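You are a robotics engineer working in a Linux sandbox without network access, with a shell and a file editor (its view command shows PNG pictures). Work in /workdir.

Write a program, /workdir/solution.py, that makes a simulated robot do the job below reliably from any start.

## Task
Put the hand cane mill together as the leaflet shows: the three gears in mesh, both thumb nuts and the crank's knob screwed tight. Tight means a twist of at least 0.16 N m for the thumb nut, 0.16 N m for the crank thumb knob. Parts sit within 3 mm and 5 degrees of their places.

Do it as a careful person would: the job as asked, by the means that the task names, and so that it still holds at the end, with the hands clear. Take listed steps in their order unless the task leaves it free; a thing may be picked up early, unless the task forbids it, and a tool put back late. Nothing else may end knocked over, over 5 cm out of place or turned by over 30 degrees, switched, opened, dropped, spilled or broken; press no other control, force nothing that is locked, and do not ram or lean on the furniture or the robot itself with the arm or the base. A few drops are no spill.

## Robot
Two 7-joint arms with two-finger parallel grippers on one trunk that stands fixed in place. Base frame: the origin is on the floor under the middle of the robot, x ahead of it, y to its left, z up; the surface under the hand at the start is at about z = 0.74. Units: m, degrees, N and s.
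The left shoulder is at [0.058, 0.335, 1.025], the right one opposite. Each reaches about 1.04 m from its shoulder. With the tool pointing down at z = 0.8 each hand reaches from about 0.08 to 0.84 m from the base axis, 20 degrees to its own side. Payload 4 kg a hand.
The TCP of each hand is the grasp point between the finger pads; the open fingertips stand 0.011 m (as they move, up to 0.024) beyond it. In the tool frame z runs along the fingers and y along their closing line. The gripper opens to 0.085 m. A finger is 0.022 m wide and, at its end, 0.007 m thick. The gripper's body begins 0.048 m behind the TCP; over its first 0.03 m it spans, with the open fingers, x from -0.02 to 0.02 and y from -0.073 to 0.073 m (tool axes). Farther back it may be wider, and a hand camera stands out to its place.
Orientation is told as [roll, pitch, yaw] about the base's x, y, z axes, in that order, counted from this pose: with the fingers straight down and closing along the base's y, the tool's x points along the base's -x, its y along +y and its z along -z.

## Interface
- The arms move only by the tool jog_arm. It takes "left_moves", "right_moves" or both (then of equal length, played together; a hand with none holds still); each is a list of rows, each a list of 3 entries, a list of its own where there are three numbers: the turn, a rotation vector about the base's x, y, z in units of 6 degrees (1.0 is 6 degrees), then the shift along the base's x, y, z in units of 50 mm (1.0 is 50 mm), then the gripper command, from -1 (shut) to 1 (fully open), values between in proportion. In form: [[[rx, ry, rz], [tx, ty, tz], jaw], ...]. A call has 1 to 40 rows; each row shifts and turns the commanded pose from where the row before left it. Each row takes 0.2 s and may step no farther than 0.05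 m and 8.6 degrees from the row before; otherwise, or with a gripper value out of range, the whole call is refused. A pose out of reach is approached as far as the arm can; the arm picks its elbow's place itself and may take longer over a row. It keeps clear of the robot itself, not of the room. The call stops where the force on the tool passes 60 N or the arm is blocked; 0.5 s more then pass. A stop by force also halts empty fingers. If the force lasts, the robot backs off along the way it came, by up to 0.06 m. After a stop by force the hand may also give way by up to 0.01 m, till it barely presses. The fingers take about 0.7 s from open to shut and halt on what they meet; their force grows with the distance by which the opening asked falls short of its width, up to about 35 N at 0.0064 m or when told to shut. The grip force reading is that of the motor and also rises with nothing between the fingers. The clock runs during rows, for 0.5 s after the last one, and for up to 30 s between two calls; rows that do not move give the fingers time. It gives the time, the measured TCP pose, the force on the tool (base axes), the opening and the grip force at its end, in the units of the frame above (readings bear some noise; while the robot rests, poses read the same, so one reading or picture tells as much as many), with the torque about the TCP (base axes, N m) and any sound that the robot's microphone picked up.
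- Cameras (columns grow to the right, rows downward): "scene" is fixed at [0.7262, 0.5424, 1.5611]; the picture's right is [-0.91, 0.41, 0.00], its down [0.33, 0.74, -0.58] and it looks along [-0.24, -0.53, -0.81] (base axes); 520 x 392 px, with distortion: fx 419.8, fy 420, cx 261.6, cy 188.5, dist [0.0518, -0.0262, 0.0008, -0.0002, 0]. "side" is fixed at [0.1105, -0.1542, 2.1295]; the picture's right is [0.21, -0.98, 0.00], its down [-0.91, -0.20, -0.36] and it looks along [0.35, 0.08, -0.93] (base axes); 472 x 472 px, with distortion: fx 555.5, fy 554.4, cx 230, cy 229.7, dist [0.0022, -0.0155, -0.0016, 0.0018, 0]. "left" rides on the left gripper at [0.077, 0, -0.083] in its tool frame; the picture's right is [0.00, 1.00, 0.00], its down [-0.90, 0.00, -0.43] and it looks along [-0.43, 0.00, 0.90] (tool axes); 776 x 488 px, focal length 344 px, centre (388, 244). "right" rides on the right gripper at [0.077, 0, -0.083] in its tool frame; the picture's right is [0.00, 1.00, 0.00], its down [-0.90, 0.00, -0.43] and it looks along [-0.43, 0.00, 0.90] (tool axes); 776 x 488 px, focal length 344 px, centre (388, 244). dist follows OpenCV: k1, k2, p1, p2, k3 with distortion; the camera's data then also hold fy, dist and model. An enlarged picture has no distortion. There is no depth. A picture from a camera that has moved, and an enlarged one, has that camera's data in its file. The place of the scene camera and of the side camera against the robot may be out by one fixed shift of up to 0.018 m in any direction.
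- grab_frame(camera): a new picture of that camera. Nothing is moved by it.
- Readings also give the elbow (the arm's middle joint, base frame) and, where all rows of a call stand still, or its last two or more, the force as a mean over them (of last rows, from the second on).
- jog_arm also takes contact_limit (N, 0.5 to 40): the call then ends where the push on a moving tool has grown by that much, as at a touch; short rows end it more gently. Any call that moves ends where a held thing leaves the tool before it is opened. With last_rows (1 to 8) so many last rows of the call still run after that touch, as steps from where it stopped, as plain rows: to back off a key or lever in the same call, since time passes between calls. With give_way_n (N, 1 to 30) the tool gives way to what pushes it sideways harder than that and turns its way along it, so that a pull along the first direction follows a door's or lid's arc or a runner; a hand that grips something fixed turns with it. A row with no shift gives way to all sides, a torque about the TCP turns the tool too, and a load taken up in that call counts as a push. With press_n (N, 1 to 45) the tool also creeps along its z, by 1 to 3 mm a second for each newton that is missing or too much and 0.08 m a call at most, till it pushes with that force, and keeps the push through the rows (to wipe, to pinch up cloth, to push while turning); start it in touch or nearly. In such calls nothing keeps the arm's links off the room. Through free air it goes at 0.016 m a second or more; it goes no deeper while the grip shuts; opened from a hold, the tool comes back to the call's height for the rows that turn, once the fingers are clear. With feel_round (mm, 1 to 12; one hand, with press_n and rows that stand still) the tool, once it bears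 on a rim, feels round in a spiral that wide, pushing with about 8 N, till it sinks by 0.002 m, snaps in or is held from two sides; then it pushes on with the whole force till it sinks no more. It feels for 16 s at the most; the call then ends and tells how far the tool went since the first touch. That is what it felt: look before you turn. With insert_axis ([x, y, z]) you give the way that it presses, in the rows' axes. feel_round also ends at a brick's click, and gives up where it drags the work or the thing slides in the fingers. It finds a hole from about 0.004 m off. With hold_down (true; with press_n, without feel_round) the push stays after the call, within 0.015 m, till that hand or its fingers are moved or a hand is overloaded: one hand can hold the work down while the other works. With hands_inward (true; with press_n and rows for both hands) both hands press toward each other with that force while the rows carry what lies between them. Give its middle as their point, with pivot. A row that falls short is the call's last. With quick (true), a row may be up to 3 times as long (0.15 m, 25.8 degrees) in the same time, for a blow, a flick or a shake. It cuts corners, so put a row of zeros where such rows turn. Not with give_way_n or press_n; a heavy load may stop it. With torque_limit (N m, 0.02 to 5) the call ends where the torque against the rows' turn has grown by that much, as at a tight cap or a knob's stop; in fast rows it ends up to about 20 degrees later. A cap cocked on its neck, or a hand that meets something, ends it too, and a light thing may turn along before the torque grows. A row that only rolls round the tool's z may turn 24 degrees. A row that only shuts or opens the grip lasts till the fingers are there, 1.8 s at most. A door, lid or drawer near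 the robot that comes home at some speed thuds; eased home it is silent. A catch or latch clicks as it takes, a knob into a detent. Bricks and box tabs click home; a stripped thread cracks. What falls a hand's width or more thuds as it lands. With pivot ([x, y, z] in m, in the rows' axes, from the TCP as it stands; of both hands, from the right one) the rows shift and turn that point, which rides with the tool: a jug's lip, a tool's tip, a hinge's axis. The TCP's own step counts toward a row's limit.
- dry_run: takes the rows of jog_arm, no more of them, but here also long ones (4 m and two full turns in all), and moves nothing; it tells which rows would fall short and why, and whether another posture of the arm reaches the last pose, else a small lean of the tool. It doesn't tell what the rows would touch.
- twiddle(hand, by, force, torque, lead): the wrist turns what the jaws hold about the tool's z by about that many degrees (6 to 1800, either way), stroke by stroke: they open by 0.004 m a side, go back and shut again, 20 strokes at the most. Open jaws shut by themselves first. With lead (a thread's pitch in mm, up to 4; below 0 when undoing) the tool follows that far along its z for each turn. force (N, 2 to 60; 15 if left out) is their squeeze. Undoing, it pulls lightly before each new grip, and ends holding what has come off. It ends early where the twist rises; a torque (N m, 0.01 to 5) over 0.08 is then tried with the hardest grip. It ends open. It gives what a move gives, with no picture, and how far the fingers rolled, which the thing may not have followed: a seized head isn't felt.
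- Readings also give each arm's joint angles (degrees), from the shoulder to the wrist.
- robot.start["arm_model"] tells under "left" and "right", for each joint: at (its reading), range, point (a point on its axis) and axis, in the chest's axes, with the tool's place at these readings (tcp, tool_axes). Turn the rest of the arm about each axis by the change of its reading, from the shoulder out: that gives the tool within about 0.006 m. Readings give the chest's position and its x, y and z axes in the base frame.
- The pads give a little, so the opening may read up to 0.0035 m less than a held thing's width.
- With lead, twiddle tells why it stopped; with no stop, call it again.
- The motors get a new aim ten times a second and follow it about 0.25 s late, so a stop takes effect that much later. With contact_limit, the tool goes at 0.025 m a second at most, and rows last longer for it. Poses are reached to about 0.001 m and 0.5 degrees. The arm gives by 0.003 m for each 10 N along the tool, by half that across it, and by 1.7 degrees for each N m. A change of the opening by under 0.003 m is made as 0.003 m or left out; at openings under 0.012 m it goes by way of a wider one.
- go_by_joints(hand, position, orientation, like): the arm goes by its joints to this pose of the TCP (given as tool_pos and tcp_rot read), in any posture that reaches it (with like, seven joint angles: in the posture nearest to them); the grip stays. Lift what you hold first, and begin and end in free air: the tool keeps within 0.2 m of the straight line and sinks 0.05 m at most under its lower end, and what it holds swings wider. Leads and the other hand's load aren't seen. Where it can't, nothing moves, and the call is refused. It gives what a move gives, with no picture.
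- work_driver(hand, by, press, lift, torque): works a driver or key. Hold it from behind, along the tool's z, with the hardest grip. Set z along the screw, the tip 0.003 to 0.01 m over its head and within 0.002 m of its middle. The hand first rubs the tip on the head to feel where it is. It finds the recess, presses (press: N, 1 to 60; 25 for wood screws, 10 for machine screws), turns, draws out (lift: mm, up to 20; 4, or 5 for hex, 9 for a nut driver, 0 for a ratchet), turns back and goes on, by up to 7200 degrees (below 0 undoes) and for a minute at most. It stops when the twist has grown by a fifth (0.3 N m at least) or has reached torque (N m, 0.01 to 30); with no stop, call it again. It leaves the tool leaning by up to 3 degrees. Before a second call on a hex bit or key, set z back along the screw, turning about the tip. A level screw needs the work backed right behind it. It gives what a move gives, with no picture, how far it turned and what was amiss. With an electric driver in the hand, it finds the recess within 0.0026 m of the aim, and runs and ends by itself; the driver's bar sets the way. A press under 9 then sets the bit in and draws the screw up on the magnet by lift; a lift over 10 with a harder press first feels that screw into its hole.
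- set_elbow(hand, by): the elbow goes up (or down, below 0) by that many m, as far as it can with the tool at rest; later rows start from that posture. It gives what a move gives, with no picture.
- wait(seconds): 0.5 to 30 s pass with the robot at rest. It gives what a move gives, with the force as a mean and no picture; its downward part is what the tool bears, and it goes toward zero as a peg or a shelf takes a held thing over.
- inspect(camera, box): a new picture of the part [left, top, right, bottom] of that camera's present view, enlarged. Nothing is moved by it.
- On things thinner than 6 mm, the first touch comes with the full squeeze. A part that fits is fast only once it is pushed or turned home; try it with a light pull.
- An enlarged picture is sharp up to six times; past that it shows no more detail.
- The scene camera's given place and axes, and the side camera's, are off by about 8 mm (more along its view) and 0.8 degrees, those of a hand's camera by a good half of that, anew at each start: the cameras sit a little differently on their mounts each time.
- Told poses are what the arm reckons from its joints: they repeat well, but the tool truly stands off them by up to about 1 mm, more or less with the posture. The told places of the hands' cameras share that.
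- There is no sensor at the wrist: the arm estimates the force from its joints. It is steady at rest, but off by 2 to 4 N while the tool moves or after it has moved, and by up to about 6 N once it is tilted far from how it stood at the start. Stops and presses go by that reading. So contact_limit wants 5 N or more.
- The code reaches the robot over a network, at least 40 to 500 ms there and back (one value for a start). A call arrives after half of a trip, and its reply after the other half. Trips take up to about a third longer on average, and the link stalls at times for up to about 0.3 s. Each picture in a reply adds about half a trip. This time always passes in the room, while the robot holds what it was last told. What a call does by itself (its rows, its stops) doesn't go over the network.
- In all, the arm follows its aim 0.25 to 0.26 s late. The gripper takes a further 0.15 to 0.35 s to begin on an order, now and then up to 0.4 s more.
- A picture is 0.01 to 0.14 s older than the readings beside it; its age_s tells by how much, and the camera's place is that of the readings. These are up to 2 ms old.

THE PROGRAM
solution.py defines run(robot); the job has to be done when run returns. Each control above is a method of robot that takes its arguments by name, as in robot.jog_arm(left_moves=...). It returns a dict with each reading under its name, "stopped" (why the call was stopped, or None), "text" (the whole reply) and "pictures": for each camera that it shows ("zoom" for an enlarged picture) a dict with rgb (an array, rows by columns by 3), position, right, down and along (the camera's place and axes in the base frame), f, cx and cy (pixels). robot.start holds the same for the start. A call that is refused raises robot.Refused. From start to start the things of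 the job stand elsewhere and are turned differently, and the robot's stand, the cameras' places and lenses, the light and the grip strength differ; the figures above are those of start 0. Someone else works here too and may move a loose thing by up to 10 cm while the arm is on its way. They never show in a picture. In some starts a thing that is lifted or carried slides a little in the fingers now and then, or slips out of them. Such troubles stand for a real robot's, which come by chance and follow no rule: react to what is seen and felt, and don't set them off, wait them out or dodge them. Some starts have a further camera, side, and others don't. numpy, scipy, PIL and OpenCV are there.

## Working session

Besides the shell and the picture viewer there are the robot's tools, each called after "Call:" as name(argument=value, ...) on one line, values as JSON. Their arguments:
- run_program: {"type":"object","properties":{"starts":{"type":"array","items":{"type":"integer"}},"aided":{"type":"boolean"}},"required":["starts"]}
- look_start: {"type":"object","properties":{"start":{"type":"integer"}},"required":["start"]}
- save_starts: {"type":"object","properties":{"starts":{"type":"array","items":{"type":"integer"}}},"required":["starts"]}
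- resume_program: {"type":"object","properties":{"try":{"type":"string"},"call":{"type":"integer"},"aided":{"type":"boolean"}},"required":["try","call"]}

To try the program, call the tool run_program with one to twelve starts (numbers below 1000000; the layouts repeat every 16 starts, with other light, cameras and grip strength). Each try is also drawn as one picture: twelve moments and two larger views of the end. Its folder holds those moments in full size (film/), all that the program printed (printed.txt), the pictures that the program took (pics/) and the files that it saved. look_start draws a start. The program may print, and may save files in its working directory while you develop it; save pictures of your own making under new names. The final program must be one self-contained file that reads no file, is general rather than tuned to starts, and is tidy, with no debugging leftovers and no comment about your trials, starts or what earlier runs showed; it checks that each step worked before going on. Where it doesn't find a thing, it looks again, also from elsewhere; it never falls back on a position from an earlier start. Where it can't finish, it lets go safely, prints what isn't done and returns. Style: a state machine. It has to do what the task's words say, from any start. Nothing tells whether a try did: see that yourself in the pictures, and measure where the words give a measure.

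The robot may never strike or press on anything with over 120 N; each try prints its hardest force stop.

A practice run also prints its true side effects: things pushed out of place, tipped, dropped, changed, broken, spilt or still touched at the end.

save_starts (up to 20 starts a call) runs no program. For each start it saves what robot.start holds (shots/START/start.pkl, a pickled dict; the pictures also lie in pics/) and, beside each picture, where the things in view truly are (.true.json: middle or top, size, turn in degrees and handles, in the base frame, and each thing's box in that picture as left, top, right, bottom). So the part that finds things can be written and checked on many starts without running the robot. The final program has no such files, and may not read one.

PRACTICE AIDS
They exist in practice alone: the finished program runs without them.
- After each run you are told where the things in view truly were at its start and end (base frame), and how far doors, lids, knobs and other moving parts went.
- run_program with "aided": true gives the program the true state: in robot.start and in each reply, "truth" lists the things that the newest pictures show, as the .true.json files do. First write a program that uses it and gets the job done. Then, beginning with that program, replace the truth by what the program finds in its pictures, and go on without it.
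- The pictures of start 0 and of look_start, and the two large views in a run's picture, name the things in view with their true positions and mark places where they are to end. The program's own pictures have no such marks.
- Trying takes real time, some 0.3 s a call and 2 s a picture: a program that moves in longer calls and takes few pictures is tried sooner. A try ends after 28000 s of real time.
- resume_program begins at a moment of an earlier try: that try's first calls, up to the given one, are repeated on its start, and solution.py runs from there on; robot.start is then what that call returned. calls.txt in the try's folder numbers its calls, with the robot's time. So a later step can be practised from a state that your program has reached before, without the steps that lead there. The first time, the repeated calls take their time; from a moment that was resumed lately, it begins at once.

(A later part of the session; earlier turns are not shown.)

```bash
cd /workdir; wc -l src/*; ls dev runs
```

```text
   14 src/00_header.py
  293 src/10_geometry.py
  182 src/20_shapes.py
   61 src/22_gripper.py
  204 src/30_vision.py
  139 src/32_search.py
   43 src/34_calibration.py
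   97 src/36_kinds.py
   74 src/40_scene.py
  209 src/42_arm.py
  271 src/44_planning.py
   37 src/46_looking.py
   99 src/50_survey.py
  301 src/60_job.py
 2024 total
dev:
base.py
build.py
cal005.pkl
cal005.py
devlib.py
lg.sh
m_base.py
m_parts.py
measure.py
mont.py
mounts.pkl
mounts_old.pkl
off.py
ov.py
t1.py
t10.py
t11.py
t12.py
t13.py
t2.py
t20.py
t21.py
t22.py
t23.py
t3.py
t4.py
t5.py
t6.py
t7.py
t8.py
t9.py
x1.py
x2.py
x3.py
x4.py
xlib.py
xu.py

runs:
002_start0
003_start0
004_start0
004_start16
004_start32
005_start1
005_start11
005_start12
005_start13
005_start14
005_start2
005_start3
005_start6
005_start7
005_start9
007_start0
008_start0
008_start15
008_start4
009_start0
009_start4
010_start0
010_start15
010_start4
010_start8
011_start15
011_start4
011_start8
012_start15
013_start15
014_start15
015_start15
016_start15
```

```bash
cd /workdir; cat src/00_header.py src/10_geometry.py src/20_shapes.py src/22_gripper.py
```

```text
"""Assembles the hand cane mill in the order of its leaflet."""

import collections
import copy
import enum
import functools
import itertools

import cv2
import numpy as np
from scipy.optimize import least_squares
from scipy.spatial.transform import Rotation


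# ---------------------------------------------------------------- geometry

MM = 0.001
UP = np.array([0.0, 0.0, 1.0])


def unit(v):
    v = np.asarray(v, float)
    return v / np.maximum(np.linalg.norm(v, axis=-1, keepdims=True), 1e-12)


def turn(axis, degrees):
    return Rotation.from_rotvec(unit(axis) * np.radians(degrees)).as_matrix()


def turn_z(degrees):
    return turn(UP, degrees)


def rotvec(R):
    """A rotation as a vector whose length is its angle in degrees."""
    return Rotation.from_matrix(R).as_rotvec(degrees=True)


def dot(a, b):
    return (a * b).sum(-1)


def angle_between(a, b):
    return np.degrees(np.arccos(np.clip(dot(unit(a), unit(b)), -1, 1)))


def shortest_turn(a, b):
    """The smallest rotation that takes direction a to direction b."""
    axis = np.cross(a, b)
    if np.linalg.norm(axis) < 1e-9:
        axis = np.cross(a, [1, 0.3, 0.1])
    return turn(axis, angle_between(a, b))


def wrap(angle, period=360.0):
    return (angle + period / 2) % period - period / 2


class Pose:
    """A rigid transform, or a stack of them: axes as the columns of R, origin at p."""

    def __init__(self, p=(0, 0, 0), R=None):
        self.p = np.array(p, float)
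        self.R = np.eye(3) if R is None else np.array(R, float)

    @staticmethod
    def stack(poses):
        return Pose([pose.p for pose in poses], [pose.R for pose in poses])

    def __getitem__(self, index):
        return Pose(self.p[index], self.R[index])

    def __matmul__(self, other):
        return Pose((self.R @ other.p[..., None])[..., 0] + self.p, self.R @ other.R)

    def __call__(self, points):
        return np.asarray(points) @ self.R.T + self.p

    def local(self, points):
        return (np.asarray(points) - self.p) @ self.R

    def inverse(self):
        R = np.swapaxes(self.R, -1, -2)
        return Pose(-(R @ self.p[..., None])[..., 0], R)

    def shifted(self, by):
        return Pose(self.p + by, self.R)

    def raised(self, by):
        return self.shifted(UP * by)

    def backed(self, by):
        """Drawn back along its own z."""
        return self.shifted(-self.axis * by)

    def turned(self, R, about):
        return Pose(R @ (self.p - about) + about, R @ self.R)

    def spun(self, degrees):
        """Turned about its own z."""
        return Pose(self.p, self.R @ turn_z(degrees))

    def gap(self, other):
        """Distance in m and angle in degrees to another pose."""
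        return np.array([np.linalg.norm(other.p - self.p), np.linalg.norm(rotvec(other.R @ self.R.T))])

    @property
    def axis(self):
        return self.R[..., 2]

    @property
    def yaw(self):
        return np.degrees(np.arctan2(self.R[1, 0], self.R[0, 0]))

    @property
    def tilt(self):
        return angle_between(self.axis, UP)


def at_mm(x=0.0, y=0.0, z=0.0, yaw=0.0):
    return Pose(np.array([x, y, z]) * MM, turn_z(yaw))


def slab_span(origin, ray, low, high):
    ray = np.where(np.abs(ray) < 1e-9, 1e-9, ray)
    a, b = (low - origin) / ray, (high - origin) / ray
    return np.minimum(a, b), np.maximum(a, b)


class Rod:
    """A cylinder along z (sizes in mm)."""

    def __init__(self, radius, z0, z1, at=(0, 0)):
        self.r, self.z0, self.z1, self.at = radius * MM, z0 * MM, z1 * MM, np.array(at) * MM

    def distance(self, P):
        radial = np.hypot(P[..., 0] - self.at[0], P[..., 1] - self.at[1]) - self.r
        axial = np.maximum(self.z0 - P[..., 2], P[..., 2] - self.z1)
        outside = np.hypot(np.maximum(radial, 0), np.maximum(axial, 0))
        return outside + np.minimum(np.maximum(radial, axial), 0)

    def span(self, P, rays):
        """Where rays from P enter and leave."""
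        o, d = P[:, :2] - self.at, rays[:, :2]
        a, b = np.maximum((d * d).sum(1), 1e-12), (o * d).sum(1)
        root = np.sqrt(np.maximum(b * b - a * ((o * o).sum(1) - self.r ** 2), 0))
        t0, t1 = slab_span(P[:, 2], rays[:, 2], self.z0, self.z1)
        return np.maximum(t0, (-b - root) / a), np.minimum(t1, (-b + root) / a)

    def skin(self, step):
        a = np.linspace(0, 2 * np.pi, max(8, int(2 * np.pi * self.r / step)), endpoint=False)
        rim = self.at + self.r * np.column_stack([np.cos(a), np.sin(a)])
        heights = np.linspace(self.z0, self.z1, 2 + int((self.z1 - self.z0) / step))
        return np.vstack([np.column_stack([rim, np.full(len(rim), z)]) for z in heights])


class Block:
    """A box given by its ranges in a frame of its own (sizes in mm)."""

    def __init__(self, x, y, z, frame=None):
        self.low, self.high = np.sort(np.array([x, y, z]) * MM).T
        self.frame = frame or Pose()

    def distance(self, P):
        Q = self.frame.local(P)
        q = np.maximum(self.low - Q, Q - self.high)
        return np.linalg.norm(np.maximum(q, 0), axis=-1) + np.minimum(q.max(-1), 0)

    def span(self, P, rays):
        t0, t1 = slab_span(self.frame.local(P), rays @ self.frame.R, self.low, self.high)
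        return t0.max(1), t1.min(1)

    def skin(self, step):
        ticks = [np.linspace(a, b, 2 + int((b - a) / step)) for a, b in zip(self.low, self.high)]
        grid = np.stack(np.meshgrid(*ticks), -1).reshape(-1, 3)
        return self.frame(grid[((grid == self.low) | (grid == self.high)).any(1)])


class Shape:
    """A rigid thing: solids that hide and collide, and the edges that a camera sees of it."""

    def __init__(self, spacing=1.5):
        self.spacing = spacing
        self.solids, self.voids, self.walls = [], [], []
        self.points, self.tangents = np.zeros((0, 3)), np.zeros((0, 3))

    def count(self, length):
        return max(2, int(round(length / self.spacing)))

    def add_edge(self, points, tangents):
        self.points = np.vstack([self.points, points * MM])
        self.tangents = np.vstack([self.tangents, np.broadcast_to(tangents, points.shape)])

    def line(self, a, b):
        a, b = np.array(a, float), np.array(b, float)
        n = self.count(np.linalg.norm(b - a))
        self.add_edge(a + np.outer((np.arange(n) + 0.5) / n, b - a), unit(b - a))

    def loop(self, corners):
        for a, b in zip(corners, np.roll(corners, -1, axis=0)):
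            self.line(a, b)

    def ring(self, radius, z, at=(0, 0), sparse=1):
        n = max(12, self.count(2 * np.pi * radius / sparse))
        a = np.linspace(0, 2 * np.pi, n, endpoint=False)
        c, s = np.cos(a), np.sin(a)
        self.add_edge(np.column_stack([at[0] + radius * c, at[1] + radius * s, np.full(n, z)]),
                      np.column_stack([-s, c, np.zeros(n)]))

    def wall(self, radius, z0, z1, at=(0, 0)):
        """A round wall, which shows as two lines that depend on the viewpoint."""
        n = self.count(z1 - z0)
        heights = z0 + (z1 - z0) * (np.arange(n) + 0.5) / n
        self.walls.append((np.array(at) * MM, radius * MM, heights * MM))

    def rod(self, radius, z0, z1, at=(0, 0), rings=(0, 1)):
        self.solids.append(Rod(radius, z0, z1, at))
        self.wall(radius, z0, z1, at)
        for end in rings:
            self.ring(radius, (z0, z1)[end], at)

    def bore(self, radius, z0, z1, at=(0, 0), rings=(0, 1)):
        self.voids.append(Rod(radius, z0 - 0.05, z1 + 0.05, at))
        for end in rings:
            self.ring(radius, (z0, z1)[end], at)

    def rectangle(self, x, y, z, frame=None):
        corners = np.array([[x[0], y[0], z], [x[1], y[0], z], [x[1], y[1], z], [x[0], y[1], z]])
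        corners = (frame or Pose())(corners * MM) / MM
        self.loop(corners)
        return corners

    def block(self, x, y, z, frame=None):
        self.solids.append(Block(x, y, z, frame))
        for a, b in zip(self.rectangle(x, y, z[0], frame), self.rectangle(x, y, z[1], frame)):
            self.line(a, b)

    def edges(self, eye):
        """Edge points and their directions as seen from eye, hidden ones included."""
        points, tangents = [self.points], [self.tangents]
        for at, radius, heights in self.walls:
            d = eye[:2] - at
            if np.hypot(*d) < 1.2 * radius:
                continue
            for side in (-1, 1):
                a = np.arctan2(d[1], d[0]) + side * np.arccos(radius / np.hypot(*d))
                xy = at + radius * np.array([np.cos(a), np.sin(a)])
                points.append(np.column_stack([np.tile(xy, (len(heights), 1)), heights]))
                tangents.append(np.tile(UP, (len(heights), 1)))
        return np.vstack(points), np.vstack(tangents)

    def hides(self, P, eye, graze=0.5 * MM):
        """Which of the points P this shape hides from eye."""
        rays, reach = unit(eye - P), np.linalg.norm(eye - P, axis=1)
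        gaps = [void.span(P, rays) for void in self.voids]
        hidden = np.zeros(len(P), bool)
        for solid in self.solids:
            t0, t1 = solid.span(P, rays)
            t0, t1 = np.maximum(t0, 0), np.minimum(t1, reach)
            if not (t1 - t0 > graze).any():
                continue
            for a, b in gaps:
                t0 = np.where((a <= t0 + 0.1 * MM) & (b > a), np.maximum(t0, b), t0)
                t1 = np.where((b >= t1 - 0.1 * MM) & (b > a), np.minimum(t1, a), t1)
            hidden |= t1 - t0 > graze
        return hidden

    def distance(self, P):
        return np.min([solid.distance(P) for solid in self.solids], axis=0)

    def skin(self):
        return np.vstack([solid.skin(5 * MM) for solid in self.solids])

    def hull(self):
        return np.vstack([solid.skin(60 * MM) for solid in self.solids])

    def middle(self):
        return (self.hull.min(0) + self.hull.max(0)) / 2

    def radius(self):
        return np.linalg.norm(self.hull - self.middle, axis=1).max()


class Assembly(Shape):
    """Shapes that stand fixed to one another, seen as one."""

    def __init__(self, members):
        super().__init__()
        self.members = members

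    def edges(self, eye):
        found = [(pose, *shape.edges(pose.local(eye))) for shape, pose in self.members]
        return (np.vstack([pose(points) for pose, points, _ in found]),
                np.vstack([tangents @ pose.R.T for pose, _, tangents in found]))

    def hides(self, P, eye):
        return np.any([shape.hides(pose.local(P), pose.local(eye)) for shape, pose in self.members], 0)

    def hull(self):
        return np.vstack([pose(shape.hull) for shape, pose in self.members])


# ---------------------------------------------------------------- the mill's parts (sizes in mm)

HOLES = ((-18, -31), (-18, 31), (18, 0))
STUDS = ((0, -82), (0, 82))
SLOT = at_mm(31, 50, 0, -40.9)
COUNTERWEIGHT = (0, 57.4)
THREAD_PITCH = 1.25


def base_shape():
    s = Shape(1.5)
    s.solids += [Block((-68, 68), (-104, 104), (-22, 0)), Block((-90, -68), (-12, 12), (-22, 0)),
                 Block((-19.6, 19.6), (-6.45, 6.45), (0, 10), SLOT)]
    s.spacing = 3
    s.rectangle((-68.2, 68.2), (-104.1, 104.1), 0.4)
    s.spacing = 1.2
    for at in HOLES:
        s.ring(10.3, 0, at)
    for at in STUDS:
        s.rod(4, 0, 97, at, rings=())
        s.ring(3, 98, at)
    s.rectangle((-19.6, 19.6), (-6.45, 6.45), 10, SLOT)
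    s.rectangle((-16.35, 16.35), (-3.28, 3.28), 10, SLOT)
    return s


def guide_shape():
    s = Shape(1.0)
    s.block((-16, 16), (-3, 3), (0, 62))
    s.spacing = 0.2
    for x, z in itertools.product((-16, 16), (0, 62)):
        s.line((x, -2.5, z), (x, 2.5, z))
    s.spacing = 1.0
    s.voids.append(Block((-10.5, 10.5), (-3.1, 3.1), (21.3, 46.3)))
    for y in (-3, 3):
        for x in (-10.5, 10.5):
            s.line((x, y, 25), (x, y, 42.5))
        for z in (21.3, 46.3):
            s.line((-6.5, y, z), (6.5, y, z))
    return s


def bush_shape():
    s = Shape(1.0)
    s.rod(14, 11.5, 19.5)
    s.rod(10, 1, 11.5, rings=(0,))
    s.solids.append(Rod(9, 0, 1))
    s.bore(7.37, 0, 18.5)
    s.bore(8.36, 18.5, 19.5, rings=(1,))
    return s


def roller_shape(square_top, tip_top=None):
    s = Shape(1.2)
    s.rod(7, 2, 16, rings=(0,))
    s.ring(5.6, 0)
    s.solids += [Rod(5.6, 0, 2), Rod(20.8, 16, 76)]
    for z in (16, 76):
        s.ring(21, z)
    s.spacing = 3
    for z in range(19, 76, 6):
        s.ring(22, z, sparse=1.5)
    s.wall(21.5, 16, 76)
    s.spacing = 1.2
    s.rod(7, 76, 90)
    s.block((-4.9, 4.9), (-4.9, 4.9), (90, square_top - 2))
    s.solids.append(Block((-3.4, 3.4), (-3.4, 3.4), (square_top - 2, square_top)))
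    s.rectangle((-3.4, 3.4), (-3.4, 3.4), square_top)
    if tip_top:
        s.rod(2.9, square_top, tip_top, rings=())
    return s


def square_shape(top):
    """The square end of a roller's shaft."""
    s = Shape(0.6)
    s.block((-4.9, 4.9), (-4.9, 4.9), (90, top - 2))
    s.rectangle((-3.4, 3.4), (-3.4, 3.4), top)
    return s


def sleeve_shape():
    s = Shape(1.0)
    s.rod(9, 0, 70)
    s.bore(4.55, 0, 70)
    return s


def bridge_shape():
    s = Shape(2.0)
    s.block((-29, 29), (-98, 98), (0, 10))
    s.spacing = 1.2
    for at in HOLES:
        s.bore(7.7, 0, 10, at)
    for at in STUDS:
        s.bore(4.7, 0, 10, at)
    return s


def thumb_shape(radius, collar_radius, collar_top, top, bore):
    s = Shape(1.0)
    s.rod(radius, collar_top, top)
    s.rod(collar_radius, 0, collar_top, rings=(0,))
    s.bore(bore, 0, top)
    return s


def gear_shape():
    s = Shape(1.0)
    s.rod(11, 10, 22)
    s.solids.append(Rod(19, 0, 10))
    s.voids.append(Block((-5.3, 5.3), (-5.3, 5.3), (-0.05, 22.05)))
    profile = np.array([(18.8, -2.7), (23.7, -2.27), (27, -0.93), (27, 0.93), (23.7, 2.27), (18.8, 2.7)])
    for yaw in range(0, 180, 30):
        s.solids.append(Block((-26.5, 26.5), (-1.6, 1.6), (0, 10), at_mm(yaw=yaw)))
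    for z in (0, 10):
        tooth = np.column_stack([profile, np.full(len(profile), z)])
        s.loop(np.vstack([tooth @ turn_z(yaw).T for yaw in range(0, 360, 30)]))
    for z in (0, 22):
        s.rectangle((-5.3, 5.3), (-5.3, 5.3), z)
    return s


def crank_shape():
    s = Shape(1.2)
    s.rod(12, 0, 12)
    s.rectangle((-5.27, 5.27), (-5.27, 5.27), 12)
    s.voids.append(Block((-5.27, 5.27), (-5.27, 5.27), (-0.05, 12.05)))
    s.solids.append(Block((-8, 8), (-81, 57), (4, 10.7)))
    for x, z in itertools.product((-8, 8), (4, 10.7)):
        s.line((x, -81, z), (x, -10, z))
        s.line((x, 10, z), (x, 43, z))
    s.rod(9, 14, 53, (0, -72.3), rings=())
    s.solids.append(Rod(7, 10, 56, (0, -72.3)))
    s.ring(7, 56, (0, -72.3))
    s.rod(15.5, 6, 21.3, COUNTERWEIGHT)
    s.solids.append(Rod(11, 21.3, 26.4, COUNTERWEIGHT))
    s.ring(11, 26.4, COUNTERWEIGHT)
    return s


def board_shape():
    s = Shape(5.0)
    s.block((-170.3, 149.2), (-399.5, 399.5), (-30, -22))
    return s


def fixtures_shape():
    """What the work board carries beside the base: stands, pegs, a holder and rails."""
    s = Shape(1.5)
    for y in (180, 265, 350):
        s.rod(16, -22, -5.5, (90, y))
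        s.bore(7.6, -22, -5.5, (90, y), rings=(1,))
    for y in (290, 350):
        s.rod(4, -22, -8, (-10, y))
    s.block((-18, -2), (180, 220), (-22, -8))
    for y in (-205, -325):
        s.block((55, 125), (y - 4, y + 4), (-22, -14))
    return s


def table_shape():
    s = Shape()
    s.solids.append(Block((-500, 600), (-1000, 1000), (-80, -30)))
    return s


def leaflet_shape():
    s = Shape(5.0)
    lean = Pose((0, 0, 4 * MM), turn((0, 1, 0), -60))
    s.rectangle((0, 297), (-210, 210), 0, lean)
    s.solids += [Block((0, 297), (-210, 210), (-4, 0), lean), Block((60, 200), (-210, 210), (0, 100))]
    return s


BASE = base_shape()
BOARD = board_shape()
FIXTURES = fixtures_shape()
TABLE = table_shape()
LEAFLET = leaflet_shape()


# ---------------------------------------------------------------- the gripper (sizes in mm)

DOWN = np.diag([-1.0, 1.0, -1.0])
FULL_OPENING = 85


def tip_reach(width):
    """How far the fingertips stand beyond the TCP at this opening."""
    return np.sqrt(57.15 ** 2 - (width / 2 - 5.5) ** 2) - 32.6


@functools.lru_cache(maxsize=None)
def fingers_shape(width):
    s, tip, half = Shape(), tip_reach(width), width / 2
    for side in (-1, 1):
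        def across(inner, outer):
            return side * inner, side * outer
        s.solids += [Block((-11, 11), across(half, half + 7.5), (tip - 37.5, tip)),
                     Block((-9, 9), across(half + 7.5, half + 13.5), (tip - 37.5, tip - 6)),
                     Block((-18, 18), across(half + 4, half + 32), (tip - 52, tip - 34)),
                     Block((-20, 20), across(half, half / 2 + 51), (tip - 70, tip - 52))]
    return s


@functools.lru_cache(maxsize=None)
def gripper_shape(width):
    s = Shape()
    body = [Block((-22, 22), (-73, 73), (-112, -50)), Rod(47, -355, -72),
            Block((30, 97), (-24, 24), (-140, -76)), Block((-57, -28), (-19, 19), (-120, -78)),
            Block((35, 82), (-47, 47), (-162, -136))]
    fingers = fingers_shape(width).solids
    s.solids = fingers + body
    s.skin = np.vstack([solid.skin((4 if k % 4 < 2 else 7) * MM) for k, solid in enumerate(fingers)]
                       + [solid.skin(14 * MM) for solid in body])
    return s


def turning_hand_shape():
    """The room that a hand sweeps while it turns the knob, from the knob's seat."""
    s = Shape()
    s.solids = [Rod(37, 6, 45), Rod(57, 40, 65), Rod(76, 58, 200), Rod(100, 104, 200)]
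    return s


TURNING_HAND = turning_hand_shape()


def pad_faces_shape(width):
    """The light sides of the two pads, which the hand's own camera sees."""
    s, tip = Shape(1.0), tip_reach(width)
    for side in (-1, 1):
        inner, outer = side * (width / 2 + 1.2), side * (width / 2 + 6.6)
        s.spacing = 1.0
        for y in (inner, outer):
            s.line((11, y, tip - 36.5), (11, y, tip - 8))
        s.spacing = 0.2
        s.line((11, inner + side * 0.7, tip - 37.5), (11, outer - side * 0.7, tip - 37.5))
        s.solids.append(Block((-11, 10), (inner, outer), (tip - 37, tip - 1)))
    return s
```

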